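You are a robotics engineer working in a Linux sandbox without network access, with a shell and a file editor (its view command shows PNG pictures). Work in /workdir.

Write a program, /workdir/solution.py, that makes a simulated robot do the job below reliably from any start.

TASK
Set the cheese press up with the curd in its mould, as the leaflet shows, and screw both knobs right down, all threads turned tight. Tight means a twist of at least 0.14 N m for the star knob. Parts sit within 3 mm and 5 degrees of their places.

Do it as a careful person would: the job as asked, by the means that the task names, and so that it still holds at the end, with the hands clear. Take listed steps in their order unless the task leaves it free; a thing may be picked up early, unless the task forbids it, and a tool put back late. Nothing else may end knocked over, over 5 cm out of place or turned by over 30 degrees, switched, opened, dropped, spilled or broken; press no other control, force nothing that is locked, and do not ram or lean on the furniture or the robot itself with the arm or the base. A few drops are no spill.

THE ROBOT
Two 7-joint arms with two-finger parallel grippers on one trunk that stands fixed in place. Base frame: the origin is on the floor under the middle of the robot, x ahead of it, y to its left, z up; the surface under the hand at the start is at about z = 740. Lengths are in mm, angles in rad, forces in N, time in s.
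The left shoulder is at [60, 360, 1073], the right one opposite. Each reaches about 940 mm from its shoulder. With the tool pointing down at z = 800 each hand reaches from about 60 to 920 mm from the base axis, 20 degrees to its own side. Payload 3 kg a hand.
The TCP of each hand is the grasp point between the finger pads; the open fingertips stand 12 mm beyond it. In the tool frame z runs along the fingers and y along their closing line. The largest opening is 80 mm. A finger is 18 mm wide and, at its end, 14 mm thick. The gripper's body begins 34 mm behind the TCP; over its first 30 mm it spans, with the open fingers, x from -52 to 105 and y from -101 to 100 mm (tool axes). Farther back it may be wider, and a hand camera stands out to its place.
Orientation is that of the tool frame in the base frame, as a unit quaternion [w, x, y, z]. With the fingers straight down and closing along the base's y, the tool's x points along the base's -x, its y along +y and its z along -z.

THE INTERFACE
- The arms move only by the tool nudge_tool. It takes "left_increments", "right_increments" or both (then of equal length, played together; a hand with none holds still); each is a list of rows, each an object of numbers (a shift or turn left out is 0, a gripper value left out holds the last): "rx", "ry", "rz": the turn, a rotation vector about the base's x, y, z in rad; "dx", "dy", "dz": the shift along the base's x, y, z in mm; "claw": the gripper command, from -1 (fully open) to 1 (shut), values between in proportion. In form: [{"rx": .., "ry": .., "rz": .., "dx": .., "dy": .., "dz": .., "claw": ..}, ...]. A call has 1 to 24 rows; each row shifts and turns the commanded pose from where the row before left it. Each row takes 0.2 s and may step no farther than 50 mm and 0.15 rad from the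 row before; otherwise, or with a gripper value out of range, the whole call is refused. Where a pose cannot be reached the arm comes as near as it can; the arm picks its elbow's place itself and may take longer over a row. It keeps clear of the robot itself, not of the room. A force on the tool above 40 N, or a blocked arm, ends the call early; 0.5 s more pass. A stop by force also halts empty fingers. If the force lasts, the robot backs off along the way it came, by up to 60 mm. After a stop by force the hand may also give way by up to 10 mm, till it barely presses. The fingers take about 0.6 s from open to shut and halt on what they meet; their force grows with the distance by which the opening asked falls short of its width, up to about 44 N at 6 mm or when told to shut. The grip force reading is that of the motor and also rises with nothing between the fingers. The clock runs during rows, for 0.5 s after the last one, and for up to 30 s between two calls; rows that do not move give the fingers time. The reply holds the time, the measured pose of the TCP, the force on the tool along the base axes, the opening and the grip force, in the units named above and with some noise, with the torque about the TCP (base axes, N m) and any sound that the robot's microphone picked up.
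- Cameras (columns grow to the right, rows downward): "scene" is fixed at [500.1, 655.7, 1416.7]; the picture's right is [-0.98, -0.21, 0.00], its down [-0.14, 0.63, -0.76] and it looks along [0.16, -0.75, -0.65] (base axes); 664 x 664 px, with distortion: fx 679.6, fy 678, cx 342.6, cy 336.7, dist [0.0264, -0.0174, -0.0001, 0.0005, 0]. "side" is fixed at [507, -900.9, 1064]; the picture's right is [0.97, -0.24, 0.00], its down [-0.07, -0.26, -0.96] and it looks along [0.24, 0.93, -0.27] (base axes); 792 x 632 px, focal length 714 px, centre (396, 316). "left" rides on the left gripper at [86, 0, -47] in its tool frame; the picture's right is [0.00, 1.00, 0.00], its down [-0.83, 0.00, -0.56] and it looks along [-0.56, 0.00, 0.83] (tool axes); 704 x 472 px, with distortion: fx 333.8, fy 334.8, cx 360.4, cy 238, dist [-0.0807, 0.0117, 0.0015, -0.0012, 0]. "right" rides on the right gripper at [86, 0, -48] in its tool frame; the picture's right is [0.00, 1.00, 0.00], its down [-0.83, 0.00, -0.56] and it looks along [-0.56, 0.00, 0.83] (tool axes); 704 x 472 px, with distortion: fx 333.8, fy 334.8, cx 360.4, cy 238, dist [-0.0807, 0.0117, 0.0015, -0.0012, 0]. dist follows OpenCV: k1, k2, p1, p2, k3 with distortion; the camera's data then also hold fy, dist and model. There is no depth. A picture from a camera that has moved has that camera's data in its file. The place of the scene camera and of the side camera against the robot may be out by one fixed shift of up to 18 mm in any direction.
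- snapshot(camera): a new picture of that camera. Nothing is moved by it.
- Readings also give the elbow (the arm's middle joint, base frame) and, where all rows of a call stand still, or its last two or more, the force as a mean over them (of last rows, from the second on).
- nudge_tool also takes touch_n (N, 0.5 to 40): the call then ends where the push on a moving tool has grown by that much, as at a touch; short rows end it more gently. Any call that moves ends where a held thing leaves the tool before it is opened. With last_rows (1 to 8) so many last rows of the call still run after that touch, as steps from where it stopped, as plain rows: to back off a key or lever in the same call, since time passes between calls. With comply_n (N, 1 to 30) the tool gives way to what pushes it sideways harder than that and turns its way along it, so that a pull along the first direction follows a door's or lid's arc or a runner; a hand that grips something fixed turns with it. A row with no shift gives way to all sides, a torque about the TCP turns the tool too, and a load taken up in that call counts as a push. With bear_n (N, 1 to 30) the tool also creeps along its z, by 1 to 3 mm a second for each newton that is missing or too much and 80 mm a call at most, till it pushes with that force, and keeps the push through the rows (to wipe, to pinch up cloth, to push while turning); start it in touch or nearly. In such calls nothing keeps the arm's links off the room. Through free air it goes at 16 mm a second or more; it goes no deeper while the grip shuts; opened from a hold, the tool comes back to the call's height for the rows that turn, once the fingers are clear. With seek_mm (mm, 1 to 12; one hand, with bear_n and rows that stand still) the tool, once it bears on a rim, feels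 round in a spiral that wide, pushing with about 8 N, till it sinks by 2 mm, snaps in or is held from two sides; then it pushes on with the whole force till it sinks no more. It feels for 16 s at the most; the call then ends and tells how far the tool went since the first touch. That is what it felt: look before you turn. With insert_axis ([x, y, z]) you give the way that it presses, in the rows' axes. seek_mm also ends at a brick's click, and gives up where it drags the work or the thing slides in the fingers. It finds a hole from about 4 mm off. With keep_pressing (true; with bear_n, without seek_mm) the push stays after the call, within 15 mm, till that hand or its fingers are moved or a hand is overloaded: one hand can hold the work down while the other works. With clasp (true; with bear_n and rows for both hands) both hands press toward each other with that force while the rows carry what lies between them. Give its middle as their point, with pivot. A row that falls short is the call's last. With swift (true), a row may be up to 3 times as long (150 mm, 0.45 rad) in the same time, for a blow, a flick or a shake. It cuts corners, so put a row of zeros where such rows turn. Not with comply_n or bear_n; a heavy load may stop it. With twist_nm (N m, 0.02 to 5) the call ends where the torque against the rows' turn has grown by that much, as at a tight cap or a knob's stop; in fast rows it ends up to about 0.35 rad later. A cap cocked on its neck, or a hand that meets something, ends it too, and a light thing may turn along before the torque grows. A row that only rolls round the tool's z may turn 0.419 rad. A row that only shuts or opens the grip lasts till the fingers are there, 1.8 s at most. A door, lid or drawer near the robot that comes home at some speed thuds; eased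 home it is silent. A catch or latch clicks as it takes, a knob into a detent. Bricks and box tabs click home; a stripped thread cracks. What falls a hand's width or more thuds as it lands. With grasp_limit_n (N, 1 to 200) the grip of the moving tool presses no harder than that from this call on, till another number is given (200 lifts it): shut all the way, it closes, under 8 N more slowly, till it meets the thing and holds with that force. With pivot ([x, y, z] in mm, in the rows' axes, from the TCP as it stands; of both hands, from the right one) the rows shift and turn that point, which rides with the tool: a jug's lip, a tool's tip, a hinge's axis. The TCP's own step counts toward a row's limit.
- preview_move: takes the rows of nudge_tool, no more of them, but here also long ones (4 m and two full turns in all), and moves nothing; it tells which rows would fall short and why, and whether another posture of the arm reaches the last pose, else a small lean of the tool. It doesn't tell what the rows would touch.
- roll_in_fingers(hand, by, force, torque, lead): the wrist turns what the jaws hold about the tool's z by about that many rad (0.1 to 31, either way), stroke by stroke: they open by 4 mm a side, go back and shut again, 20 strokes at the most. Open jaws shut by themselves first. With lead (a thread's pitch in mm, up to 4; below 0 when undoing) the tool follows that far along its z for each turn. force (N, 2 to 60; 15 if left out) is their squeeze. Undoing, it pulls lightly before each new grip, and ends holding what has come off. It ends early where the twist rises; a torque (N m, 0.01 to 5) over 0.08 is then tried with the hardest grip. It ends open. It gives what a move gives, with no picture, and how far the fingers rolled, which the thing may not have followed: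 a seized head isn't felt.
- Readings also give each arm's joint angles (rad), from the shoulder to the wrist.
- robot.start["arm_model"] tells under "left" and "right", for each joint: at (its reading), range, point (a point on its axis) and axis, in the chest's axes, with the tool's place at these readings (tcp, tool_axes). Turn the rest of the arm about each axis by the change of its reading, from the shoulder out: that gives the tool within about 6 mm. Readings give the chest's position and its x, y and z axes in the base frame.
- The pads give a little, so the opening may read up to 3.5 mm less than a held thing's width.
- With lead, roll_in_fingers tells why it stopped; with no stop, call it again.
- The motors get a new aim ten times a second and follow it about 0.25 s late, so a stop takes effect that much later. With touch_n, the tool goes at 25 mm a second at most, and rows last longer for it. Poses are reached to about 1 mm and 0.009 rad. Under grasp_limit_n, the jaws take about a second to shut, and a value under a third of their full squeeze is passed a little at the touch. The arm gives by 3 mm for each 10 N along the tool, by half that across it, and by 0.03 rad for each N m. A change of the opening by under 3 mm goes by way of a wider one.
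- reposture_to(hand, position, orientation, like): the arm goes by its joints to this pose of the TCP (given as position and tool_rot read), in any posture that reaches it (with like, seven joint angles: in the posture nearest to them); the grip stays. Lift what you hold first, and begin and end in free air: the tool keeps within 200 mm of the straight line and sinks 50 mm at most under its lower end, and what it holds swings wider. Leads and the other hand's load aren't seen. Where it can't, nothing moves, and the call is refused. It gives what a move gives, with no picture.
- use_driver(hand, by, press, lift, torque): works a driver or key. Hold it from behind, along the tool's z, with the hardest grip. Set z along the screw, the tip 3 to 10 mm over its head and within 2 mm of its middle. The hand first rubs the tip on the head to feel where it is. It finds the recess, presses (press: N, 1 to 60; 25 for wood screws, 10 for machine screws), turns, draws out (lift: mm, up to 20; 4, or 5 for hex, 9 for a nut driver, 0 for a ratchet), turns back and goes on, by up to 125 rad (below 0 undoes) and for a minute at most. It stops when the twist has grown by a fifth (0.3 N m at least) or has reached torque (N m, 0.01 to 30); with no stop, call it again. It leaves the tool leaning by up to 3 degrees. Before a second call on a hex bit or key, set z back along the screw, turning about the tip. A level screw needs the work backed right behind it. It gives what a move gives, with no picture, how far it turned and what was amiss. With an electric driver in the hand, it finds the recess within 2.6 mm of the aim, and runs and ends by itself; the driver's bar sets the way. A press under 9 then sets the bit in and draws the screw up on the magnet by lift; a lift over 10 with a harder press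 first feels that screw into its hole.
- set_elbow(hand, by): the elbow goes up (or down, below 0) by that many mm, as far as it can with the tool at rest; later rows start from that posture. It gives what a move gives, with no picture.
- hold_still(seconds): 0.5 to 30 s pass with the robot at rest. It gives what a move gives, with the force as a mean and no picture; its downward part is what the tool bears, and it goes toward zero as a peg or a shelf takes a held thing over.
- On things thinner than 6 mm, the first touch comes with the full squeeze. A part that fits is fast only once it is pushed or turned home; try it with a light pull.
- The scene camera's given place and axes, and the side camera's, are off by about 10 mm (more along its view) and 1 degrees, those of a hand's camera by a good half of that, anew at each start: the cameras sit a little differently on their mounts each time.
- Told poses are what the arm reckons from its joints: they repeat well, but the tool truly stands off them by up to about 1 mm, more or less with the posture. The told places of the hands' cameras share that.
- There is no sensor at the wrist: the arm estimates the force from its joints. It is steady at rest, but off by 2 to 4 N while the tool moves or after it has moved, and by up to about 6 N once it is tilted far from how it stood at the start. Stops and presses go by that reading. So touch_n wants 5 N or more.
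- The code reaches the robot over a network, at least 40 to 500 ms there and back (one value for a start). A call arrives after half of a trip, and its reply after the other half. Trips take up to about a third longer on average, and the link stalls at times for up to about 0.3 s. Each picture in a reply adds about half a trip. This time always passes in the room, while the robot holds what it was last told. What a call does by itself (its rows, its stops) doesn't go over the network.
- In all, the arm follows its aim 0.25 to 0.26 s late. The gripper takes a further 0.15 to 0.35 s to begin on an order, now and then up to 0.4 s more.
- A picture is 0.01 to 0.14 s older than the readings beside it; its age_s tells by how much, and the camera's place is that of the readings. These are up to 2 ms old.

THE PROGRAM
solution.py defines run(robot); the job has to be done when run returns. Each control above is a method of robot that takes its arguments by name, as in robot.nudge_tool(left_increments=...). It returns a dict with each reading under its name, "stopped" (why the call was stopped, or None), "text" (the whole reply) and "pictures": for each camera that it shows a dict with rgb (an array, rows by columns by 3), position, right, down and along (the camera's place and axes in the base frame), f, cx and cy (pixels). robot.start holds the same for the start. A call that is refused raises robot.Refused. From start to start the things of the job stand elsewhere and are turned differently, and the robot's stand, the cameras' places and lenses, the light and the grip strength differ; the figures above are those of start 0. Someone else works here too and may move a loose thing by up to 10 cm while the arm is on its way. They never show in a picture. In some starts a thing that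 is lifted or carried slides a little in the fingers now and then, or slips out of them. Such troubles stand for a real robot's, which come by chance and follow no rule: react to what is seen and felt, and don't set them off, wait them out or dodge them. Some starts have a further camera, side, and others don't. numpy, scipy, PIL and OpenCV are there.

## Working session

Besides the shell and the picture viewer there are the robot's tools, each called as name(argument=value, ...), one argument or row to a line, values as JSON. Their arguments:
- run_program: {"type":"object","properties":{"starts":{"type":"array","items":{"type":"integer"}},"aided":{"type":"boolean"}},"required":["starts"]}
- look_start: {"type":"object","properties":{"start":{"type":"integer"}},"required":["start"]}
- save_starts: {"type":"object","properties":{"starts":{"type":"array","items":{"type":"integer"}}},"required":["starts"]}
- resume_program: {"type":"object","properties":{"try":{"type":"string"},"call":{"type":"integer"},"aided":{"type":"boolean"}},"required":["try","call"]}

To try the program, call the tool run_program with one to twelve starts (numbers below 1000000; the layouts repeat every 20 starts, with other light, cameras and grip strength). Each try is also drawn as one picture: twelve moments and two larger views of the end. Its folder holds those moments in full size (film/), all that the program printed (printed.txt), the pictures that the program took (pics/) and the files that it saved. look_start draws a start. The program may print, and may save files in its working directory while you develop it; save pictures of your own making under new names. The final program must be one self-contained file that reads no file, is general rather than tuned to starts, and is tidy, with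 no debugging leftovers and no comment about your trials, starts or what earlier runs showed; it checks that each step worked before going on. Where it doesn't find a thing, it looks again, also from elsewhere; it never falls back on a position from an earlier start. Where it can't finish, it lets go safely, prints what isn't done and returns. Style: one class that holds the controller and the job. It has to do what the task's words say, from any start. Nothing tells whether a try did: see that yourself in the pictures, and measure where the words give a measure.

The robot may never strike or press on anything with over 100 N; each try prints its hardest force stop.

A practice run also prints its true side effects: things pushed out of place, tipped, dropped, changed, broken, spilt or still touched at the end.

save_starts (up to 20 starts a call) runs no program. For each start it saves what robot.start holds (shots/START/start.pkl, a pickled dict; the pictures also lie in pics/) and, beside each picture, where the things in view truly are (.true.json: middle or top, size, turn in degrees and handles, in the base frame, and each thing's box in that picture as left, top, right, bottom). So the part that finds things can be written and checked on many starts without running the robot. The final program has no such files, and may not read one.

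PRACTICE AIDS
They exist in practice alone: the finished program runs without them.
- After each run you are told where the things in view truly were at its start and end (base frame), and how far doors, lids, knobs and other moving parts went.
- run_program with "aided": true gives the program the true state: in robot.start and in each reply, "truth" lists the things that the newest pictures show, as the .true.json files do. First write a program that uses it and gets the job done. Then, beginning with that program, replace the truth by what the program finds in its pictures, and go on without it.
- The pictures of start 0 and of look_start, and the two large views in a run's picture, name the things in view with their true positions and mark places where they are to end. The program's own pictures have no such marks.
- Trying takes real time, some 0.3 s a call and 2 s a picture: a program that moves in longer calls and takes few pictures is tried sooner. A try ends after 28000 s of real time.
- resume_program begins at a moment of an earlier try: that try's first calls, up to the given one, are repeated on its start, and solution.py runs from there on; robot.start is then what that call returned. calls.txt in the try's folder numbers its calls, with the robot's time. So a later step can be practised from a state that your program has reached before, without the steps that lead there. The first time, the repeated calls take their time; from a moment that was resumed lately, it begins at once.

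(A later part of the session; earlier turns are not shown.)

```bash
cd /workdir && cat src/e_plan.py
```

```text
# ---------------------------------------------------------------- reach, clearance, grips and paths

SHOULDERS = {"left": np.array([60.0, 360.0, 1073.0]), "right": np.array([60.0, -360.0, 1073.0])}
SIDES = {"left": 1, "right": -1}
DOWN = turn(math.pi * Y)
LONGEST_STRETCH = 712.0
ROLL_RANGE = (-3.648, 2.077)
MAP_CORNER, MAP_SIZE = np.array([380, -800]), np.array([820, 1600])
MARGINS = (2, 4, 7, 11, 17, 26)


def lattice(xs, ys, zs):
    return np.array(list(itertools.product(xs, ys, zs)), float)


# Points on the hand's body in the tool's frame: palm, flanks, the box, the camera, its stalk and the last link.
HAND = np.vstack([
    lattice(steps(-32, 32, 11), steps(-101, 101, 11), [-34]), lattice([-32, 32], steps(-101, 101, 11), [-56, -80, -102]),
    lattice(steps(-32, 32, 11), [-101, 101], [-100]), lattice([-25, 25], steps(-97, 75, 12), [-124, -147]),
    lattice([-52, -42], steps(-20, 20, 11), [-39, -60, -82]), lattice(steps(73, 106, 11), steps(-17, 17, 12), [-36, -75]),
    lattice(steps(40, 68, 10), [-8, 8], [-52, -85]), *[circle(49, -z, gap=13)[:, :3] for z in (100, 130, 160, 190)]])
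BALL = np.vstack([circle(58 * math.sin(a), -58 * math.cos(a), gap=26)[:, :3] for a in (0.5, 1.0, 1.55)] + [-58 * Z])


def finger_points(opening):
    """Points on the ends of the fingers and of their shoulders, in the tool's frame."""
    return np.vstack([lattice(steps(low[0], high[0], 4.5), steps(low[1], high[1], 4.7), [high[2]])
                      for low, high in fingers(opening).boxes])


def posture(hand, tools):
    """How an arm stands, elbow up, for each of these tool poses."""
    axis = tools[:, :3, 2]
    hub = tools[:, :3, 3] - 207 * axis - SHOULDERS[hand]
    forearm = unit(unit(hub) - 0.5 * Z)
    for _ in range(4):
        ahead = unit(forearm - (forearm * axis).sum(1, keepdims=True) * axis)
        wrist = hub - 88 * ahead
        stretch = np.linalg.norm(wrist, axis=1, keepdims=True)
        bend = np.arccos(np.clip((stretch ** 2 + 392.8 ** 2 - 326.6 ** 2) / (2 * 392.8 * stretch), -1, 1)) + 0.212
        slope = np.arcsin(wrist[:, 2:] / stretch) - bend
        forearm = np.cos(slope) * unit(wrist * (1, 1, 0)) + np.sin(slope) * Z
    roll = SIDES[hand] * np.arctan2(-(ahead * tools[:, :3, 1]).sum(1), -(ahead * tools[:, :3, 0]).sum(1))
    roll = np.where(roll > sum(ROLL_RANGE) / 2 + math.pi, roll - 2 * math.pi, roll)
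    return Record(wrist=wrist + SHOULDERS[hand], stretch=stretch[:, 0], ahead=ahead, forearm=forearm, roll=roll,
                  sideways=np.cross(ahead, axis), flex=np.arccos(np.clip((forearm * axis).sum(1), -1, 1)))


def strain(hand, tools):
    """A cost for each tool pose: low well within reach, endless beyond it or over at the other arm's side."""
    arm = posture(hand, tools)
    spare = np.minimum(arm.roll - ROLL_RANGE[0], ROLL_RANGE[1] - arm.roll)
    lean = np.arccos(np.clip(-tools[:, 2, 2], -1, 1))
    cost = (np.maximum(arm.stretch - 675, 0) / 20) ** 2 + 4 * np.maximum(0.5 - spare, 0) + 0.6 * (lean / 0.35) ** 2
    fine = (arm.stretch < LONGEST_STRETCH) & (spare > 0.15) & (arm.flex > 0.3) & (lean < 1.0)
    return np.where(fine & (tools[:, 1, 3] * SIDES[hand] > -260), cost + 0.05 * np.abs(arm.roll), math.inf)


def map_cells(points):
    cells = np.clip((points[..., :2] - MAP_CORNER + 0.5).astype(np.int32), 0, MAP_SIZE - 1)
    return cells[..., 0] * MAP_SIZE[1] + cells[..., 1]


def relief(things):
    """Height maps of the things on the table, one for each margin by which they are widened."""
    heights = np.full(MAP_SIZE.prod(), TABLE, np.float32)
    for thing in things:
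        points = carry(thing.pose, SHAPES[thing.kind].skin)
        np.maximum.at(heights, map_cells(points), points[:, 2].astype(np.float32))
    maps = [heights.reshape(MAP_SIZE)]
    for growth in np.diff(MARGINS, prepend=0):
        maps.append(cv2.dilate(maps[-1], cv2.getStructuringElement(cv2.MORPH_ELLIPSE, (2 * growth + 1,) * 2)))
    return [heights.ravel() for heights in maps[1:]]


def spread_out(tools, points):
    return points.astype(np.float32) @ tools[:, :3, :3].transpose(0, 2, 1).astype(np.float32) + tools[:, None, :3, 3]


def rises(maps, hand, tools, opening, load=None):
    """How far each tool pose would have to rise for the arm to clear everything, by ever wider margins."""
    arm = posture(hand, tools)
    balls = [arm.wrist + a * arm.ahead - b * arm.forearm + c * arm.sideways for a, b, c in (
        (0, 0, -70), (0, 0, -25), (0, 0, 25), (0, 0, 70), (45, 0, 0), (0, 60, -45), (0, 60, 45), (0, 125, -30),
        (0, 125, 30), (0, 190, 0), (0, 255, 0))]
    groups = [(spread_out(tools, finger_points(opening)), 1.0, (0, 1, 2, 4)), (spread_out(tools, HAND), 4.0, (2, 3, 4, 5)),
              ((np.stack(balls, 1)[:, :, None] + BALL).reshape(len(tools), -1, 3), 8.0, (4, 5, 5, 5))]
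    if load is not None:
        groups.append((spread_out(tools, load), 1.0, (0, 1, 2, 4)))
    needs = []
    for points, gap, levels in groups:
        cells = map_cells(points)
        needs.append([(maps[level][cells] - points[..., 2]).max(1) + gap for level in levels])
    return np.max(needs, 0)


def raised(tools, heights):
    tools = np.array(tools)
    tools[..., 2, 3] += heights
    return tools


def judge(maps, hand, tools, opening, give, per_mm, headroom):
    """The cost of each tool pose and the rise that it needs, of which give is allowed.
    The arm must also reach the pose raised by the headroom."""
    cost, rise = np.maximum(strain(hand, tools), strain(hand, raised(tools, headroom))), np.zeros(len(tools))
    fine = np.flatnonzero(np.isfinite(cost))
    for some in np.array_split(fine, len(fine) // 400 + 1) if len(fine) else ():
        needs = np.maximum(rises(maps, hand, tools[some], opening)[:3], 0)
        options = np.where(needs <= give, per_mm * needs + 1.5 * (needs[:, None] < needs - 0.5).sum(1), math.inf)
        rise[some] = np.take_along_axis(needs, options.argmin(0)[None], 0)[0]
        cost[some] += options.min(0)
    return cost, rise


def handling(width, tips, seat, entry, drop=1.0, force=200.0, support="base"):
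    """width: between the pads. tips: how far the fingertips stay over the part's underside.
    seat, entry: that underside's height over the base's, when home and when it first meets the press.
    drop: how far it may slide home after it is let go. support: what it is centred on."""
    return Record(width=width, tips=tips, seat=seat, entry=entry, drop=drop, force=force, support=support)


HANDLING = {
    "tray": handling(3, 4.5, 23.8, 31), "mould": handling(64, 36, 27, 33.5, support="tray"),
    "curd": handling(54, 35, 27, 91, 40, 4.0, "mould"), "follower": handling(16, 12, 75, 91, 8, support="mould"),
    "pusher": handling(35.6, 17, 82.4, 102.5, 8, support="follower"), "oak bar": handling(40, 3, 117.4, ROD_TOP, 52),
    "spring": handling(15.6, 14, 135.1, ROD_TOP, 22), "red bar": handling(24, 1.5, 165.1, ROD_TOP, 14),
    "collar": handling(22, 1.5, 176.8, ROD_TOP, 6), "knob": handling(34, 4.5, 197, ROD_TOP),
}


def grip_pose(tips, lean):
    """The tool leaning about its closing line, its fingers' lowest point at height tips, its pads on the z axis."""
    pose = turn(lean * Y) @ DOWN
    lowest = carry(pose, finger_points(0))[:, 2].min()
    pads = carry(pose, (float(np.clip(-9 * lean, -4, 4)), 0, 7))
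    return shift(-pads[0], 0, tips - lowest) @ pose


def grips_for(kind):
    """The ways to hold a part, as tool poses in its frame; their costs; whether each is square enough to fit it;
    and the turns about its axis that leave the part the same."""
    tips, found = HANDLING[kind].tips, []
    if kind == "tray":
        for angle, side, lean, shallow in itertools.product(range(-60, 241, 10), (-1, 1), range(-30, 31, 15), (0, 6)):
            site = turn(angle * DEG * Z) @ shift(50.5) @ turn(side * math.pi / 2 * Z)
            found.append((site @ grip_pose(tips + shallow, lean * DEG), 0.15 * shallow + abs(lean) / 30, True))
        turns = [0]
    elif kind.endswith("bar"):
        for along, lean, skew in itertools.product(range(-72, 73, 12), range(-36, 37, 9), range(-32, 33, 16)):
            found.append((shift(along) @ turn(skew * DEG * Z) @ grip_pose(tips, lean * DEG),
                          (along / 35) ** 2 + abs(skew) / 8, skew == 0 and abs(along) < 50))
        turns = [0, 180]
    else:
        found = [(grip_pose(tips, lean * DEG), 0.0, True) for lean in range(-42, 43, 6)]
        turns = range(0, 360, 10)
    poses, costs, square = (np.array(column) for column in zip(*found))
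    alone = Record(kind=kind, pose=shift(780, 360, TABLE))
    free = rises(relief([alone]), "left", alone.pose @ poses, min(80, HANDLING[kind].width + 30 - 16 * (kind == "tray")))[0] < 0.5
    return Record(poses=poses[free], costs=costs[free], square=square[free],
                  turns=np.array([turn(a * DEG * Z) for a in turns]))


GRIPS = {kind: grips_for(kind) for kind in PARTS}


def best_turns(maps, hand, poses, grips, opening, give, per_mm, headroom, window=0):
    """For each grip, the cheapest tool pose that holds a part at one of these poses, with its cost and its rise.
    With a window, so many poses to either side must be possible too."""
    tools = poses[:, None] @ grips[None]
    cost, rise = (a.reshape(tools.shape[:2]) for a in judge(maps, hand, tools.reshape(-1, 4, 4), opening, give,
                                                            per_mm, headroom))
    cost = np.max([np.roll(cost, k, 0) for k in range(-window, window + 1)], 0) + 1e-3 * np.minimum(cost, 99)
    best = cost.argmin(0), np.arange(len(grips))
    return Record(tools=tools[best], costs=cost[best], rises=rise[best])


def picks(maps, hand, kind, pose):
    """For each grip, the best way to take a part at this pose, with the fingers wide open or else less so."""
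    how, best = HANDLING[kind], None
    poses = pose @ GRIPS[kind].turns[::6 if kind == "knob" else 1]
    give = float(np.clip(SHAPES[kind].height - how.tips - 4.5, 0, 7))
    for gap, extra in ((14 if kind == "tray" else 20, 0.0), (9, 1.0)):
        opening = min(80, how.width + gap + 10 * kind.endswith("bar") * (not extra))
        found = best_turns(maps, hand, poses, GRIPS[kind].poses, opening, give, 0.5, 60)
        found.costs, found.openings = found.costs + extra + GRIPS[kind].costs, np.full(len(found.costs), opening)
        best = best or found
        better = found.costs < best.costs
        for key, values in vars(found).items():
            getattr(best, key)[better] = values[better]
    return best


def seatings(maps, hand, kind, seat, grips):
    """For each grip, the best way to let a part go at its seat in the press."""
    how = HANDLING[kind]
    found = best_turns(maps, hand, seat @ GRIPS[kind].turns, grips, how.width + 7, how.drop, 0.06,
                       how.entry - how.seat + 14, 3 * (kind == "knob"))
    found.costs += 2 * np.maximum(-found.tools[:, 2, 0], 0)
    return found


def set_downs(maps, hand, kind, spot, grips):
    """For each grip, the best way to set a part down on a free spot."""
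    return best_turns(maps, hand, spot @ GRIPS[kind].turns, grips, min(80, HANDLING[kind].width + 12), 2.5, 0.5, 60)


def bare_ground(views, things):
    """A map of where the views show the bare table, or a board or a part lies."""
    seen = 0
    for view in views:
        image, weight = from_above(view, TABLE, AREA)
        seen = np.maximum(seen, likeness(log_colour(image) - view.table, "table") * (weight > 0.05))
    to_map = np.float32([[0, CELL, AREA[2] - MAP_CORNER[1]], [CELL, 0, AREA[0] - MAP_CORNER[0]]])
    bare = cv2.warpAffine(np.uint8(cv2.blur(seen, (5, 5)) > 0.25), to_map, tuple(int(n) for n in MAP_SIZE[::-1]))
    bare.ravel()[relief(things)[0] > TABLE + 1] = 1
    return cv2.morphologyEx(bare, cv2.MORPH_CLOSE, np.ones((15, 15), np.uint8)).ravel() > 0


def free_spots(maps, kind, things, bare):
    """Poses at which a part would stand level on bare ground, with room round it."""
    skin = SHAPES[kind].skin
    footprint, spots = skin[::len(skin) // 150] * (1, 1, 0), []
    angles = range(0, 360, 30) if kind == "tray" else range(0, 180, 15) if kind.endswith("bar") else [0]
    for x, y in itertools.product(range(570, 800, 20), range(-560, 561, 20)):
        ground = ground_under(np.array([[x, y, TABLE]]), things)[0]
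        if ground > TABLE + 10 or maps[5][map_cells(np.array([x, y]))] > ground + 1.5:
            continue
        for angle in angles:
            pose = shift(x, y, ground) @ turn(angle * DEG * Z)
            points = carry(pose, footprint)
            cells = map_cells(points)
            if (maps[4][cells].max() < ground + 1.5 and bare[cells].mean() > 0.97
                    and ground_under(carry(pose, 1.1 * footprint), things).min() == ground):
                spots.append(pose)
    return spots


def cheapest(taking, leaving):
    """The cheapest hand and grip, given each hand's ways to take a part and to leave it."""
    hand = min(taking, key=lambda hand: (taking[hand].costs + leaving[hand].costs).min())
    costs, take = taking[hand].costs + leaving[hand].costs, taking[hand]
    k = costs.argmin()
    return Record(cost=costs[k], hand=hand, tool=raised(take.tools[k], take.rises[k]), opening=take.openings[k], spot=None)


def plan_move(part, seat, others, bare, hands=tuple(SIDES)):
    """How to take a part: straight to its seat or, where that is much easier, first to a free spot."""
    kind, grips = part.kind, GRIPS[part.kind]
    maps, rest_maps = relief([part, *others]), relief(others)
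    taking = {hand: picks(maps, hand, kind, part.pose) for hand in hands}
    seating = {hand: seatings(rest_maps, hand, kind, seat, grips.poses) for hand in SIDES}
    for ways in seating.values():
        ways.costs[~grips.square] = math.inf
    best = cheapest(taking, seating)
    if best.cost < 7:
        return best
    seat_costs = {hand: (ways.costs + grips.costs).min() for hand, ways in seating.items()}
    first = min(taking, key=lambda hand: taking[hand].costs.min())
    if best.cost < min(seat_costs.values()) + taking[first].costs.min() + 6:
        return best
    second, spots = min(seat_costs, key=seat_costs.get), free_spots(rest_maps, kind, others, bare)

    def rough_cost(spot):
        costs = np.linalg.norm((spot - part.pose)[:2, 3]) / 300
        for hand, ways in ((first, taking[first]), (second, seating[second])):
            tools = spot @ grips.turns[::len(grips.turns) // 6 + 1, None] @ grips.poses[np.argsort(ways.costs)[:3]]
            costs += min(50, strain(hand, tools.reshape(-1, 4, 4)).min())
        return costs

    for spot in sorted(spots, key=rough_cost)[:36:3]:
        leg = cheapest({first: taking[first]}, {first: set_downs(rest_maps, first, kind, spot, grips.poses)})
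        leg.cost += 4 + cheapest({second: picks(rest_maps, second, kind, spot)}, seating).cost
        if leg.cost < best.cost:
            best, leg.spot = leg, spot
    return best


def sweep(hand, start, goal, count):
    """Tool poses from start to goal: round the shoulder, and with a roll that the wrist's range allows."""
    ends = []
    for tool, roll in zip((start, goal), SIDES[hand] * posture(hand, np.array([start, goal])).roll):
        x, y, z = tool[:3, 3] - SHOULDERS[hand]
        bearing = math.atan2(y, x)
        local = turn(-bearing * Z) @ tool
        lean = turn_between(-Z, local[:3, 2])
        twist = roll + wrap(heading(inverse(lean) @ local @ DOWN) - roll)
        ends.append(np.r_[bearing, math.hypot(x, y), z, twist, turn_vector(lean)])
    return np.array([shift(*SHOULDERS[hand]) @ turn(e[0] * Z) @ shift(e[1], 0, e[2]) @ turn(e[4:]) @ turn(e[3] * Z) @ DOWN
                     for e in np.linspace(*ends, count)])


def arch(heights):
    """The lowest line without a hollow that lies over these heights."""
    line_, places = np.array(heights, float), np.arange(len(heights))
    for a, b in itertools.combinations(places, 2):
        line_[a:b + 1] = np.maximum(line_[a:b + 1], np.interp(places[a:b + 1], (a, b), (heights[a], heights[b])))
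    return line_


def route(maps, hand, start, goal, opening, load, floor):
    """Tool poses from over the start to over the goal, clear of everything, with nothing under the floor."""
    turning = np.ptp(posture(hand, np.array([start, goal])).roll) + angle_between(start[:3, 2], goal[:3, 2])
    tools = sweep(hand, start, goal, int(max(np.linalg.norm((goal - start)[:2, 3]) / 14, turning / 0.1)) + 2)
    lowest = finger_points(opening) if load is None else np.vstack([finger_points(opening), load])
    heights = np.full(len(tools), -math.inf)
    heights[[0, -1]] = start[2, 3], goal[2, 3]
    for _ in range(5):
        need = np.maximum(rises(maps, hand, tools, opening, load)[3] + 12, floor - spread_out(tools, lowest)[..., 2].min(1))
        need = np.pad(tools[:, 2, 3] + need, 1, "edge")
        heights = arch(np.max([heights, need[:-2], need[1:-1], need[2:]], 0))
        tools[:, 2, 3] = heights
        excess = np.maximum(posture(hand, tools).stretch - LONGEST_STRETCH, 0)
        if excess.max() < 0.5:
            break
        tools[:, :3, 3] -= 1.1 * excess[:, None] * unit((tools[:, :3, 3] - SHOULDERS[hand]) * (1, 1, 0))
    return tools


def swung(tool, axis, angles):
    """The tool turned by each of these angles about the upright line through the point axis."""
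    return np.array([shift(*axis) @ turn(angle * Z) @ shift(*-axis) @ tool for angle in angles])


def stroke_range(maps, hand, tool, axis, sink):
    """How far the tool can swing clockwise from here, and the longest stroke of whole lobes that ends there."""
    angles = np.arange(-130, 131, 10) * DEG
    tools = swung(tool, axis, angles)
    costs = judge(maps, hand, raised(tools, -sink), HANDLING["knob"].width + 14, 0.5, 0, sink)[0]
    rolls = posture(hand, tools).roll
    here = len(angles) // 2
    fine = (costs < costs[here] + 5) & (np.abs(rolls - rolls[here]) < 2.8) | (np.abs(angles) < 31 * DEG)
    back, on = (int(np.argmin(np.r_[side, False])) - 1 for side in (fine[here::-1], fine[here:]))
    lobes = (back + on) // 6
    return max(back - (back + on - 6 * lobes) // 2, 1) * 10 * DEG, lobes * 60 * DEG
```

```bash
cd /workdir && cat src/f_job.py src/z_debug.py
```

```text
# ---------------------------------------------------------------- the controller and the job

STEPS = [("tray", 0), ("mould", 0), ("curd", 0), ("follower", 0), ("pusher", 0), ("oak bar", 0),
         *[("spring", x) for x in RODS], ("red bar", 0), *[("collar", x) for x in RODS], *[("knob", x) for x in RODS]]
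# Where the left hand's camera stands for the survey, its heading and its lean; the right one's are mirrored.
SURVEY = [((590, 10, 1090), 0.35, 0.3), ((600, 230, 1090), -0.6, 0.3), ((730, 300, 1040), 0.0, 0.12),
          ((600, 460, 1090), 0.0, 0.3)]
PARKING = (490, 540, 1040)
PITCH = 1.5


def rows_through(poses, step, swing=0.14):
    """The rows that lead through these poses, none longer than step or turning more than swing."""
    rows = []
    for start, end in zip(poses, poses[1:]):
        change = difference(start, end)
        count = math.ceil(max(np.linalg.norm(change[:3]) / step, np.linalg.norm(change[3:]) / swing, 0.1))
        rows += [dict(zip(("dx", "dy", "dz", "rx", "ry", "rz"), map(float, change / count)))] * count
    return rows


def claw(opening):
    return {"claw": float(np.clip(1 - opening / 40, -1, 1))}


def sure(thing):
    return thing.share > 0.42 and thing.colour > 0.1


class CheesePress:
    """Drives the two arms and does the job. A step that goes wrong raises RuntimeError and is tried again."""

    def __init__(self, robot):
        self.robot, self.reading = robot, robot.start
        self.mounts, self.table_colours = {}, {}
        self.things, self.fitted = [], []
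        self.base = self.bare = self.held = self.busy = None

    # ---- moving

    def tool(self, hand):
        w, *vector = self.reading[hand + "_tool_rot"]
        pose = shift(*self.reading[hand + "_position"])
        pose[:3, :3] = Rotation.from_quat([*vector, w]).as_matrix()
        return pose

    def width(self, hand):
        return self.reading[hand + "_grip_width"]

    def play(self, hand, rows, **options):
        """Plays the rows and tells whether they ran to their end."""
        for first in range(0, len(rows), 24):
            self.reading = self.robot.nudge_tool(**{hand + "_increments": rows[first:first + 24]}, **options)
            if self.reading["stopped"]:
                return False
        return True

    def move(self, hand, *poses, step=30.0):
        if not self.play(hand, rows_through([self.tool(hand), *poses], step)):
            raise RuntimeError(f"the {hand} arm was stopped: {self.reading['stopped']}")

    def feel(self, hand, goal, step=5.0, force=8.0):
        """Moves slowly, stops at a touch, and tells whether the way was free."""
        return self.play(hand, rows_through([self.tool(hand), goal], step, 0.05), touch_n=force)

    def creep(self, hand, goal):
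        if not self.feel(hand, goal, 10.0):
            raise RuntimeError(f"the {hand} hand met something: {self.reading['stopped']}")

    def open_to(self, hand, opening):
        self.play(hand, [claw(opening)])

    def shut(self, hand, force):
        self.play(hand, [claw(0)], grasp_limit_n=force)

    def others(self, *parts):
        return [thing for thing in self.things if not any(thing is part for part in parts)]

    def travel(self, hand, goal):
        """Goes clear of everything to a pose straight over the goal, with the other arm out of the way."""
        if self.busy not in (None, hand):
            self.park(self.busy)
        self.busy = hand
        others, load = self.others(self.held and self.held.part), None
        if self.held:
            skin = SHAPES[self.held.part.kind].skin
            load = carry(self.held.grip, skin[::len(skin) // 400 + 1])
        loose = [SHAPES[thing.kind].height for thing in self.others(*self.fitted) if thing.kind in PARTS]
        floor = TABLE + 28 + max([30, *loose] if self.base else [ROD_TOP])
        tools = route(relief(others), hand, self.tool(hand), goal, self.width(hand), load, floor)
        self.move(hand, tools[0], *tools[2:-1:2], tools[-1])

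    def park(self, hand):
        goal = shift(*PARKING * np.array([1, SIDES[hand], 1])) @ DOWN
        self.travel(hand, goal)
        self.busy = None

    # ---- looking

    def look(self, hand):
        self.reading = self.robot.hold_still(seconds=0.5)
        picture = self.robot.snapshot(camera=hand)["pictures"][hand]
        view = make_view(hand, picture, self.reading[hand + "_position"], self.width(hand) + bool(self.held))
        if hand in self.mounts:
            view.camera, view.table = view.tool @ self.mounts[hand], self.table_colours[hand]
        return view

    def sweep_table(self, hand):
        """Pictures of that hand's half of the table."""
        views, side = [], SIDES[hand]
        for (x, y, z), yaw, lean in SURVEY:
            axes = turn(side * yaw * Z) @ turn(lean * Y) @ DOWN
            self.travel(hand, shift(x, side * y, z) @ axes @ shift(*-CAMERA_MOUNT[:3, 3]))
            views.append(self.look(hand))
        return views

    def survey(self):
        """Finds every thing, and how the cameras sit on the hands."""
        views = []
        self.park("right")
        for hand in SIDES:
            own = self.sweep_table(hand)
            self.mounts[hand] = mount_from_pads(own)
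            for view in own:
                view.camera = view.tool @ self.mounts[hand]
            self.table_colours[hand] = table_colour(own)
            for view in own:
                view.table = self.table_colours[hand]
            views += own
        plans = {}
        for kind in (*GROUNDS, "leaflet", *PARTS):
            self.things += detect(kind, views, plans, PARTS.get(kind, 1), others=self.things)
        self.base = self.things[0]
        face_pins(self.base, views)
        self.mounts = adjust(views, self.mounts, [t for t in self.things if t.kind != "leaflet" and t.share > 0.5])
        for view in views:
            view.camera = view.tool @ self.mounts[view.hand]
        self.bare = bare_ground(views, self.things)

    def search(self, part):
        """Looks for a part that is not where it was, first with the nearer hand."""
        views, others = [], self.others(part)
        for hand in sorted(SIDES, key=lambda hand: -SIDES[hand] * part.pose[1, 3]):
            if self.busy:
                self.open_to(self.busy, 80)
            self.open_to(hand, 80)
            views += self.sweep_table(hand)
            for found in filter(sure, detect(part.kind, views, {}, 1, others=others)):
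                part.pose = found.pose
                return
        raise RuntimeError(f"the {part.kind} is nowhere to be seen")

    def look_with_load(self, hand):
        """A view, and from it how the held part now sits in the fingers."""
        view, held = self.look(hand), self.held
        grip, share = fit_held(view, held.part.kind, held.grip)
        held.part.pose = view.tool @ grip
        if share < 0.35:
            raise RuntimeError(f"the {held.part.kind} does not show in the fingers")
        held.grip, view.load = grip, [Record(kind=held.part.kind, pose=held.part.pose)]
        return view

    def support(self, kind):
        return next(thing for thing in (self.base, *self.fitted) if thing.kind == HANDLING[kind].support)

    def seat(self, kind, x):
        """The pose of a part at home in the press."""
        support = self.support(kind)
        under = HANDLING[support.kind].seat if support is not self.base else 0
        return shift(*carry(support.pose, (x, 0, HANDLING[kind].seat - under))) @ turn(heading(self.base.pose) * Z)

    def shift_press(self, pose):
        """Takes a new pose for the base, and carries the fitted parts along."""
        change = pose @ inverse(self.base.pose)
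        for thing in (self.base, *self.fitted):
            thing.pose = change @ thing.pose

    def sight_press(self, views, kind, x):
        """Measures where the press stands, and then the very thing that the part goes into or over."""
        pose, share = fit_standing(views, "base", self.base.pose, self.fitted, [1.5, 1.5, 0.7, 0.001, 0.001, 0.01])
        if share < 0.3:
            raise RuntimeError("the base does not show where it was")
        self.shift_press(shift(*pose[:3, 3]) @ turn(heading(pose) * Z))
        support = self.support(kind)
        if HANDLING[kind].entry == ROD_TOP:
            self.shift_press(fit_rod_tops(views, self.base.pose, [x] if x else RODS)[0])
        elif support is not self.base:
            support.pose = fit_standing(views, support.kind, support.pose, [self.base, *self.fitted[:-2]],
                                        [1, 1, 0.5, 0.001, 0.001, 0.01 * (support.kind == "tray")], 1)[0]

    # ---- taking and leaving parts

    def holding(self):
        hand, kind = self.held.hand, self.held.part.kind
        return -(10 if kind == "curd" else 4.5) < self.width(hand) - HANDLING[kind].width < 3.5 and self.width(hand) > 0.4

    def take(self, part, plan):
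        """Looks at the part from close by and, if it lies as planned, takes it. Tells whether it did."""
        hand, planned, views = plan.hand, part.pose, []
        self.travel(hand, raised(plan.tool, 75))
        self.open_to(hand, plan.opening)
        for height in (75, 42):
            tool = part.pose @ inverse(planned) @ plan.tool
            self.creep(hand, raised(tool, height))
            views.append(self.look(hand))
            found = settle(part.kind, part.pose, views, self.others(part))
            if not sure(found):
                self.search(part)
                return False
            part.pose = found.pose
            if np.abs(difference(planned, part.pose) / (5, 5, 4, 0.1, 0.1, 0.3)).max() > 1:
                return False
        tool = part.pose @ inverse(planned) @ plan.tool
        self.creep(hand, raised(tool, 35))
        self.creep(hand, tool)
        frame, local = clasped(part.kind, inverse(self.tool(hand)) @ part.pose)
        self.shut(hand, HANDLING[part.kind].force)
        self.held = Record(hand=hand, part=part, grip=frame @ local)
        if not self.holding():
            raise RuntimeError(f"the fingers missed the {part.kind}")
        self.move(hand, raised(self.tool(hand), 25), step=8)
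        self.look_with_load(hand)
        return True

    def let_go(self, gap):
        held, hand = self.held, self.held.hand
        held.part.pose, self.held = self.tool(hand) @ held.grip, None
        self.open_to(hand, HANDLING[held.part.kind].width + gap)

    def set_down(self, spot):
        """Puts the held part on a free spot."""
        hand, part = self.held.hand, self.held.part
        way = set_downs(relief(self.others(part)), hand, part.kind, spot, inverse(self.held.grip)[None])
        spot = way.tools[0] @ self.held.grip
        self.travel(hand, raised(way.tools[0], 30))
        self.creep(hand, raised(way.tools[0], 20))
        self.look_with_load(hand)
        self.feel(hand, raised(spot @ inverse(self.held.grip), way.rises[0] + 0.5), 3.0, 6.0)
        self.let_go(12)
        self.move(hand, raised(self.tool(hand), 35), step=12)

    def insert(self, x):
        """Brings the held part over its place, lines it up by sight and lowers it home."""
        hand, part = self.held.hand, self.held.part
        kind, how = part.kind, HANDLING[part.kind]
        maps = relief(self.others(part))
        way = seatings(maps, hand, kind, self.seat(kind, x), inverse(self.held.grip)[None])
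        if not np.isfinite(way.costs[0]):
            raise RuntimeError(f"the {kind} can't be fitted the way it is held")
        spin = inverse(self.seat(kind, x)) @ way.tools[0] @ self.held.grip

        def over(height, aside=(0, 0)):
            tool = raised(self.seat(kind, x) @ spin @ inverse(self.held.grip), height - how.seat)
            return nudged(tool, np.r_[aside @ unit(tool[:3, :2].T * (1, 1, 0)), 0, 0, 0])

        top = max(how.entry, how.seat + way.rises[0])
        stops = [(top + 45, (20, 55)), (top + 25, (20, -55))] if kind.endswith("bar") else [(top + 45, (0, 0))]
        self.travel(hand, over(*stops[0]))
        views = []
        if self.tool(hand)[2, 3] > over(*stops[0])[2, 3] + 25:
            views.append(self.look_with_load(hand))
            self.sight_press(views, kind, x)
        for stop in [*stops, (top + 9, (0, 0))]:
            self.move(hand, raised(over(*stop), max(0, self.tool(hand)[2, 3] - over(*stop)[2, 3])), step=15)
            self.creep(hand, over(*stop))
            views.append(self.look_with_load(hand))
            self.sight_press(views[-3:], kind, x)
        for _ in range(3):
            self.creep(hand, over(top + 4))
            rise = float(np.clip(rises(relief(self.others(part)), hand, over(how.seat)[None], how.width + 7)[1, 0],
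                                 0.3 if kind in ("tray", "mould") else 1.2, way.rises[0] + 3))
            goal = how.seat + (-3 if kind == "knob" else rise)
            if self.feel(hand, over(max(goal, how.entry - 8)), 2.0, 6.0):
                self.feel(hand, over(goal), 4.0)
            if self.tool(hand)[2, 3] < over(min(max(goal, how.seat) + 3, how.entry - 3))[2, 3]:
                return
            self.move(hand, raised(self.tool(hand), over(top + 7)[2, 3] - self.tool(hand)[2, 3]), step=10)
            views.append(self.look_with_load(hand))
            self.sight_press(views[-3:], kind, x)
        raise RuntimeError(f"the {kind} does not go in")

    def check_seated(self, hand, part, x):
        """Backs off and looks whether the part sits at its place."""
        kind = part.kind
        self.creep(hand, raised(self.tool(hand), 35))
        views = [self.look(hand)]
        seat = raised(self.seat(kind, x), -17 * (kind == "knob"))
        seat = shift(*seat[:3, 3]) @ turn(heading(part.pose) * Z)
        spin = 0 if kind in ROUND else 0.02
        pose, share = fit_standing(views, kind, seat, [self.base, *self.fitted], [1, 1, 1.5, 0.01, 0.01, spin])
        part.pose, part.share = pose, share
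        self.fitted.append(part)

    def swing(self, hand, axis, angle, sink, pace, **options):
        """Turns the tool about the upright line through axis while it sinks. Gives the angle that it made."""
        start = self.tool(hand)
        shares = np.linspace(0, 1, math.ceil(abs(angle) / pace) + 1)
        self.play(hand, rows_through(raised(swung(start, axis, angle * shares), -sink * shares), 20, pace + 0.01),
                  swift=pace > 0.14, **options)
        return angle + wrap(turn_vector(self.tool(hand) @ inverse(start))[2] - angle)

    def screw_down(self, x):
        hand, part = self.held.hand, self.held.part
        axis = self.seat("knob", x)[:3, 3]
        first, stroke = stroke_range(relief(self.others(part, self.base)), hand, self.tool(hand), axis, 18)
        _log("   stroke", first / DEG, stroke / DEG)
        home, turned, angle = self.tool(hand), 0.0, first
        home[2, 3] += 1
        self.held = None

        def say(tag):
            r = self.reading
            _log("     ", tag, f"{turned / 6.283:.2f}", r[hand + "_position"], "F", r[hand + "_contact_force"], "T", r[hand + "_ft_torque"], "w", r[hand + "_grip_width"], r[hand + "_grip_force"], r["stopped"])
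        while turned < 16 * 2 * math.pi:
            fast = turned < 9 * 2 * math.pi
            if not fast and x > 0:
                self.reading = self.robot.roll_in_fingers(hand=hand, by=25, force=15, torque=0.25, lead=1.5)
                _log(self.reading["text"])
                break
            turned -= self.swing(hand, axis, -angle, PITCH * angle / 2 / math.pi, 0.3 if fast else 0.1, twist_nm=0.2 if fast else 0.12)
            say("turned")
            if self.reading["stopped"] and not fast:
                break
            self.open_to(hand, 46)
            angle = stroke
            self.swing(hand, axis, stroke, 0, 0.4)
            goal = raised(swung(home, axis, [stroke - first])[0], -PITCH * turned / 2 / math.pi)
            self.move(hand, nudged(self.tool(hand), np.r_[difference(self.tool(hand), goal)[:3], 0, 0, 0]))
            self.shut(hand, 15)
            say("shut  ")
        self.held = Record(hand=hand, part=part, grip=inverse(self.tool(hand)) @ raised(self.seat("knob", x), -PITCH * turned / 2 / math.pi))

    def fit_part(self, kind, x):
        """One attempt at a step, or at a leg of it. Tells whether the step is done."""
        seat = self.seat(kind, x)
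        if not self.held:
            part = min((thing for thing in self.others(*self.fitted) if thing.kind == kind),
                       key=lambda thing: np.linalg.norm((thing.pose - seat)[:2, 3]))
            plan = plan_move(part, seat, self.others(part), self.bare)
            if not np.isfinite(plan.cost):
                raise RuntimeError(f"there is no way to take the {kind}")
            if not self.take(part, plan):
                return False
            if plan.spot is not None:
                self.set_down(plan.spot)
                return False
        hand, part = self.held.hand, self.held.part
        self.insert(x)
        if kind == "knob":
            self.screw_down(x)
        self.let_go(7)
        self.check_seated(hand, part, x)
        return True

    def recover(self):
        if self.held and not self.holding():
            part, self.held = self.held.part, None
            self.search(part)

    def run(self):
        self.survey()
        for kind, x in STEPS:
            setbacks = 0
            while True:
                try:
                    if self.fit_part(kind, x):
                        break
                except RuntimeError as trouble:
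                    print("Setback:", trouble)
                    setbacks += 1
                    if setbacks > 2:
                        return
                    self.recover()
        self.park(self.busy)


def run(robot):
    CheesePress(robot).run()


# ---------------------------------------------------------------- practice only
import pickle, time, traceback, copy, base64, zlib
np.set_printoptions(suppress=True, precision=2, linewidth=220)
_LOG = open("log.txt", "w")
_D = Record(calls=0, job=None, looks=[], t0=time.process_time())


def _log(*a):
    print(f"[{_D.calls}]", *a, file=_LOG, flush=True)


def _fmt(pose):
    return f"{pose[:3, 3].round(1)} h{heading(pose) / DEG:.1f} t{angle_between(pose[:3, 2], Z) / DEG:.1f}"


def _dif(a, b):
    d = difference(a, b)
    return f"{d[:3].round(2)}{(d[3:] / DEG).round(1)}"


class _Spy:
    def __init__(self, robot):
        self.robot, self.start = robot, robot.start

    def __getattr__(self, name):
        def call(**k):
            r = getattr(self.robot, name)(**k)
            _D.calls += 1
            extra = [l for l in r.get("text", "").split("\n") if not l.startswith(("left", "right", "chest", "time"))]
            if name not in ("snapshot",) and (r.get("stopped") or any("heard" in l for l in extra)):
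                h = "left" if "left_increments" in k or k.get("hand") == "left" else "right"
                _log("  !", name, r.get("stopped"), [l for l in extra if "heard" in l], r[h + "_position"], "F", r[h + "_contact_force"], "w", r[h + "_grip_width"])
            return r
        return call


def _wrapf(name, say):
    f = globals()[name]

    def g(*a, **k):
        r = f(*a, **k)
        _log("   ", name, say(r, *a, **k))
        return r
    globals()[name] = g


def _wrapm(name, before=None, after=None):
    f = getattr(CheesePress, name)

    def g(self, *a, **k):
        if before:
            before(self, *a, **k)
        r = f(self, *a, **k)
        if after:
            after(self, r, *a, **k)
        return r
    setattr(CheesePress, name, g)


def _state(self):
    return copy.deepcopy({k: v for k, v in vars(self).items() if k not in ("robot", "reading", "bare")})


def _looked(self, view, hand):
    _D.looks.append(dict(call=_D.calls, view={k: v for k, v in vars(view).items() if k != "image"}, state=_state(self)))


def _arrived(self, r, hand, *poses, **k):
    e = difference(poses[-1], self.tool(hand))
    if (np.linalg.norm(e[:3]) > 2 or np.linalg.norm(e[3:]) > 0.02) and not self.reading["stopped"]:
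        a = posture(hand, poses[-1][None])
        _log("  short", hand, _dif(poses[-1], self.tool(hand)), "goal", poses[-1][:3, 3], "stretch", a.stretch, "roll", a.roll, "q", self.reading[hand + "_joint angles"])


def _surveyed(self, r):
    for t in self.things:
        _log("   ", t.kind, _fmt(t.pose), f"{t.share:.2f} {t.colour:.2f}")
    for h, m in self.mounts.items():
        _log("   ", h, _dif(CAMERA_MOUNT, m))
    cv2.imwrite("bare.png", self.bare.reshape(MAP_SIZE).astype(np.uint8) * 255)


_settle = settle
_wrapf("fit_held", lambda r, view, kind, grip: f"{kind} {r[1]:.2f} {_dif(grip, r[0])}")
_wrapf("fit_standing", lambda r, views, kind, pose, *a, **k: f"{kind} n{len(views)} {r[1]:.2f} {_dif(pose, r[0])}")
_wrapf("fit_rod_tops", lambda r, views, base, rods: f"{r[1]:.2f} {_dif(base, r[0])}")
_wrapf("plan_move", lambda r, part, *a, **k: f"{part.kind} {r.hand} cost {r.cost:.1f} lean {math.asin(np.clip((inverse(part.pose) @ r.tool)[2, 0], -1, 1)) / DEG:.0f} open {r.opening} spot {None if r.spot is None else _fmt(r.spot)}")
_wrapf("detect", lambda r, kind, *a, **k: f"{kind} " + "; ".join(f"{_fmt(t.pose)} {t.share:.2f} {t.colour:.2f}" for t in r)) if False else None
_wrapf("sure", lambda r, t: f"{t.kind} {_fmt(t.pose)} {t.share:.2f} {t.colour:.2f} {r}")
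_wrapm("look", after=_looked)
_wrapm("move", after=_arrived)
_wrapm("feel", after=lambda self, r, hand, goal, *a, **k: _arrived(self, r, hand, goal))
_wrapm("survey", after=_surveyed)
_wrapm("shut", after=lambda self, r, hand, force: _log("    shut w", self.width(hand), "g", self.reading[hand + "_grip_force"]))
_wrapm("let_go", before=lambda self, gap: _log("    let go", _fmt(inverse(self.base.pose) @ self.tool(self.held.hand) @ self.held.grip), "F", self.reading[self.held.hand + "_contact_force"]))
_wrapm("fit_part", before=lambda self, kind, x: (_log(f"== {kind} {x} t={self.reading['time']} cpu={time.process_time() - _D.t0:.0f}"), _D.looks.append(dict(call=_D.calls, state=_state(self)))))
_wrapm("insert", before=lambda self, x: _log("  insert"), after=lambda self, r, x: _D.looks.append(dict(call=_D.calls, state=_state(self))))
_wrapm("search", before=lambda self, part, *a: _log("  search", part.kind))
_print = print


def print(*a, **k):
    if "file" not in k:
        _log("PRINT", *a)
    _print(*a, **k)


def run(robot):
    job = _D.job = CheesePress(_Spy(robot))
    try:
        _main(job) if "_main" in globals() else job.run()
    except BaseException:
        print(traceback.format_exc()[-1500:])
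    finally:
        _log("end t", job.reading["time"], "cpu", time.process_time() - _D.t0)
        pickle.dump(dict(looks=_D.looks, bare=None if job.bare is None else np.packbits(job.bare)), open("looks.pkl", "wb"))
```

```bash
cd /workdir && cat src/c_vision.py
```

```text
# ---------------------------------------------------------------- fitting models to pictures

CAMERA_MOUNT = shift(86, 0, -47.5) @ turn(-0.5973 * Y) @ turn(math.pi / 2 * Z)
OPPONENT = np.array([[1 / 3, 1 / 3, 1 / 3], [0.9, -0.9, 0.0], [0.35, 0.35, -0.7]], np.float32)


def make_view(hand, picture, position, opening):
    """A picture in brightness and two colour channels, with the pose of the tool that took it."""
    axes = np.array([picture["right"], picture["down"], picture["along"]], float).T
    tool = shift(*position)
    tool[:3, :3] = Rotation.from_matrix(axes @ CAMERA_MOUNT[:3, :3].T).as_matrix()
    image = cv2.transform(np.asarray(picture["rgb"], np.float32), OPPONENT)
    image[..., 1:] = cv2.GaussianBlur(image[..., 1:], (0, 0), 0.7)
    return Record(hand=hand, tool=tool, opening=opening, image=image, camera=tool @ CAMERA_MOUNT, load=[],
                  focus=np.array([picture["f"], picture.get("fy", picture["f"])]),
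                  centre=np.array([picture["cx"], picture["cy"]]),
                  dist=np.array(picture.get("dist", np.zeros(5)), float))


def project(view, points):
    """Pixels of points given in the camera's frame."""
    depth = np.maximum(points[..., 2], 1.0)
    x, y = np.clip(points[..., 0] / depth, -2, 2), np.clip(points[..., 1] / depth, -2, 2)
    k1, k2, p1, p2, k3 = view.dist
    r2 = x * x + y * y
    radial = 1 + r2 * (k1 + r2 * (k2 + r2 * k3))
    return np.stack([x * radial + 2 * p1 * x * y + p2 * (r2 + 2 * x * x),
                     y * radial + 2 * p2 * x * y + p1 * (r2 + 2 * y * y)], -1) * view.focus + view.centre


def in_picture(view, pixels, margin=4):
    rows, columns = view.image.shape[:2]
    return ((pixels[..., 0] > margin) & (pixels[..., 0] < columns - 1 - margin)
            & (pixels[..., 1] > margin) & (pixels[..., 1] < rows - 1 - margin))


def sample(view, pixels):
    return cv2.remap(view.image, pixels.astype(np.float32), None, cv2.INTER_LINEAR, borderMode=cv2.BORDER_REPLICATE)


def hidden(shape, points, eye, grown=-0.15):
    """Which points the shape hides from the eye; all three are in the shape's frame."""
    ray = eye - points
    length = np.linalg.norm(ray, axis=1)
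    ray = ray / length[:, None]
    ray[np.abs(ray) < 1e-9] = 1e-9
    blocked = np.zeros(len(points), bool)
    for low, high in shape.boxes:
        a, b = (low - grown - points) / ray, (high + grown - points) / ray
        blocked |= np.minimum(np.maximum(a, b).min(1), length) > np.maximum(np.minimum(a, b).max(1), 0) + 0.2
    flat = np.maximum((ray[:, :2] ** 2).sum(1), 1e-12)
    for x, y, bore, outer, low, high in shape.tubes:
        offset = points[:, :2] - (x, y)
        middle = -(offset * ray[:, :2]).sum(1) / flat
        miss = (offset ** 2).sum(1) - middle ** 2 * flat
        half = np.sqrt(np.maximum((outer + grown) ** 2 - miss, 0) / flat)
        a, b = (low - grown - points[:, 2]) / ray[:, 2], (high + grown - points[:, 2]) / ray[:, 2]
        enter = np.maximum(np.maximum(np.minimum(a, b), middle - half), 0)
        leave = np.minimum(np.minimum(np.maximum(a, b), middle + half), length)
        inside = leave - enter
        if bore > 0:
            half = np.sqrt(np.maximum((bore - grown) ** 2 - miss, 0) / flat)
            inside -= np.maximum(np.minimum(leave, middle + half) - np.maximum(enter, middle - half), 0)
        blocked |= inside > 0.2
    if shape.wire is not None:
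        middles = shape.wire[:, :3]
        ahead = ray @ middles.T - (ray * points).sum(1, keepdims=True)
        apart = (points ** 2).sum(1, keepdims=True) - 2 * points @ middles.T + (middles ** 2).sum(1)
        blocked |= ((ahead > 0) & (apart - ahead ** 2 < (WIRE + grown) ** 2)).any(1)
    return blocked


def edges_from(shape, eye):
    """The shape's sharp edges and the outlines of its round walls, as they stand for this eye."""
    found = [shape.edges]
    if shape.wire is not None:
        across = WIRE * unit(np.cross(shape.wire[:, 3:], eye - shape.wire[:, :3]))
        found += [shape.wire + np.c_[side * across, 0 * across] for side in (-1, 1)]
    for x, y, radius, low, high in shape.walls:
        bearing = math.atan2(eye[1] - y, eye[0] - x)
        spread = math.acos(min(1.0, radius / max(math.hypot(eye[0] - x, eye[1] - y), 1e-6)))
        for angle in (bearing - spread, bearing + spread) if spread > 0.3 else ():
            foot = (x + radius * math.cos(angle), y + radius * math.sin(angle))
            found.append(line((*foot, low), (*foot, high), max(1.0, (high - low) / 20)))
    return np.vstack(found)


def trace(view, shape, pose, blockers, reach):
    """Looks across each visible edge of the shape for edges in the picture, up to reach pixels off.
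    pose is the shape's, and blockers are (shape, pose) pairs, all in the camera's frame."""
    eye = inverse(pose)[:3, 3]
    edges = edges_from(shape, eye)
    edges = edges[~hidden(shape, edges[:, :3], eye)]
    points = carry(pose, edges[:, :3])
    pixels = project(view, points)
    along = project(view, points + 0.1 * edges[:, 3:] @ pose[:3, :3].T) - pixels
    scale = np.linalg.norm(along, axis=1) * points[:, 2] / (0.1 * view.focus[0])
    keep = in_picture(view, pixels) & (points[:, 2] > 20) & (scale > 0.3)
    for other, where in blockers:
        back = inverse(where)
        keep &= ~hidden(other, carry(back, points), back[:3, 3], 0.4)
    if keep.sum() < 6:
        return None
    pixels, along = pixels[keep], unit(along[keep])
    normals = along[:, ::-1] * (1, -1)
    offsets = np.arange(-reach - 1, reach + 1.01, 0.5)
    grid = pixels[:, None] + offsets[:, None] * normals[:, None]
    profile = sum(sample(view, grid + side * along[:, None]) for side in (-0.9, 0.0, 0.9)) / 3
    slope = np.linalg.norm(profile[:, 3:] - profile[:, :-3], axis=2) / 1.5
    contrast = slope / (0.5 * (profile[:, 3:, 0] + profile[:, :-3, 0]) + 30)
    left, middle, right = slope[:, :-2], slope[:, 1:-1], slope[:, 2:]
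    nearby = cv2.dilate(slope, np.ones((1, 11), np.uint8))[:, 1:-1]
    strength = contrast[:, 1:-1] ** 2
    strength = strength / (strength + 0.03 ** 2) * ((middle > left) & (middle >= right) & (middle > 0.35 * nearby))
    places = offsets[2:-3] + 0.25 + 0.25 * (right - left) / np.maximum(2 * middle - left - right, 1e-6)
    best = np.argsort(-strength, axis=1)[:, :6]
    return Record(points=edges[keep, :3], pixels=pixels, normals=normals, reach=reach,
                  places=np.take_along_axis(places, best, 1), strength=np.take_along_axis(strength, best, 1))


def linearise(sights, change, reach):
    """Traces every sight, and gives how far each edge point moves across its edge for each parameter."""
    traces = []
    for sight in sights:
        pose = sight.pose(change)
        found = trace(sight.view, sight.shape, pose, sight.blockers, reach)
        if found is None:
            continue
        found.rates = np.zeros((len(found.points), len(change)))
        for k in sight.depends:
            moved = carry(sight.pose(change + 1e-4 * np.eye(len(change))[k]), found.points)
            found.rates[:, k] = ((project(sight.view, moved) - found.pixels) * found.normals).sum(1) / 1e-4
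        traces.append(found)
    if not traces:
        return None
    joined = {key: np.vstack([getattr(t, key) for t in traces]) for key in ("rates", "places", "strength")}
    weights = np.concatenate([np.full(len(t.points), min(1.0, 40 / len(t.points))) for t in traces])
    return Record(weights=weights, **joined)


def agreement(traced, step, width):
    """For each edge point and picture edge near it, how well they meet after a step of the parameters."""
    misses = (traced.rates @ step)[:, None] - traced.places
    return misses, traced.strength * np.exp(-0.5 * (misses / width) ** 2)


def search(sights, change, spread, reach):
    """A random search for the parameters that lay most edge points on picture edges."""
    draws = np.random.default_rng(0).standard_normal((5, 700, len(change)))
    for scale, width in ((1.0, 1.6), (0.4, 1.2)):
        traced = linearise(sights, change, reach)
        if traced is None:
            break
        offsets = np.arange(-reach, reach + 0.01, 0.5)
        table = (traced.strength[:, :, None] * np.exp(-0.5 * ((offsets - traced.places[:, :, None]) / width) ** 2))
        table = np.pad(table.max(1) - 0.5 * table.max(1).mean(1, keepdims=True), ((0, 0), (1, 1)))
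        seeds, rows = np.zeros((1, len(change))), np.arange(len(table))
        for draw, narrowing in zip(draws, (0.7, 0.35, 0.2, 0.1, 0.05)):
            steps = np.vstack([seeds, np.resize(seeds, draw.shape) + draw * spread * scale * narrowing])
            cells = np.clip(np.rint(2 * (steps @ traced.rates.T + reach) + 1), 0, table.shape[1] - 1).astype(int)
            score = table[rows, cells].mean(1) - 0.004 * (((change + steps) / spread) ** 2).sum(1)
            seeds = steps[np.argsort(-score)[:max(1, int(60 * narrowing))]]
        change = change + seeds[0]
    return change


def fit(sights, spread, reach=0, change=None):
    """Fits parameters, each known to about its spread, so that the models' edges meet the pictures'.
    Gives them and the share of the visible edge points that then lie on an edge."""
    spread = np.maximum(np.array(spread, float), 1e-6)
    change = np.zeros(len(spread)) if change is None else change
    if reach:
        change = search(sights, change, spread, reach)
    for widths in ((2.0, 1.5, 1.2, 1.0), (1.0, 0.8, 0.7, 0.6), (0.6, 0.6, 0.6)):
        traced = linearise(sights, change, 5)
        if traced is None:
            return change, 0.0
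        step = np.zeros(len(spread))
        for width in widths:
            misses, meets = agreement(traced, step, width)
            shares = meets / (meets.sum(1, keepdims=True) + 0.15) * (traced.weights / (0.6 * width) ** 2)[:, None]
            normal = traced.rates.T @ (traced.rates * shares.sum(1, keepdims=True)) + np.diag(spread ** -2.0)
            step -= np.linalg.solve(normal, traced.rates.T @ (shares * misses).sum(1) + (change + step) / spread ** 2)
        change = change + step
    return change, float(agreement(traced, step, 0.8)[1].max(1).sum() / (len(traced.places) + 3))


def fit_widely(sights, spread, tries, enough, reach=12):
    """Fits from several starting points, until one gives a good enough share. Gives the best."""
    seeds = np.random.default_rng(1).uniform(-1.8, 1.8, (tries, len(spread))) * spread
    best = None
    for seed in seeds * np.minimum(1, np.arange(tries) / 4)[:, None]:
        found = fit(sights, spread, reach, seed)
        if best is None or found[1] > best[1] + 0.02:
            best = found
        if best[1] >= enough:
            break
    return best


def pad_sight(view, mount, first=0):
    """The finger pads in a view; six parameters from the first on move the camera on its mount."""
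    return Record(view=view, shape=pad_marks(view.opening), blockers=[], depends=range(first, first + 6),
                  pose=lambda change: inverse(nudged(mount, change[first:first + 6])))


def mount_from_pads(views):
    """How a camera sits on its hand, by where it sees the finger pads."""
    sights, found = [pad_sight(view, CAMERA_MOUNT) for view in views], []
    for size, tries in ((5, 60), (9, 300), (15, 1200)):
        spread = np.array([size, 0.7 * size, size, 0.007, 0.007, 0.007])
        found.append(fit(sights, spread, 0, fit_widely(sights[::2], spread, tries, 0.85, 16)[0]))
        if found[-1][1] > 0.8:
            break
    return nudged(CAMERA_MOUNT, max(found, key=lambda entry: entry[1])[0])
```

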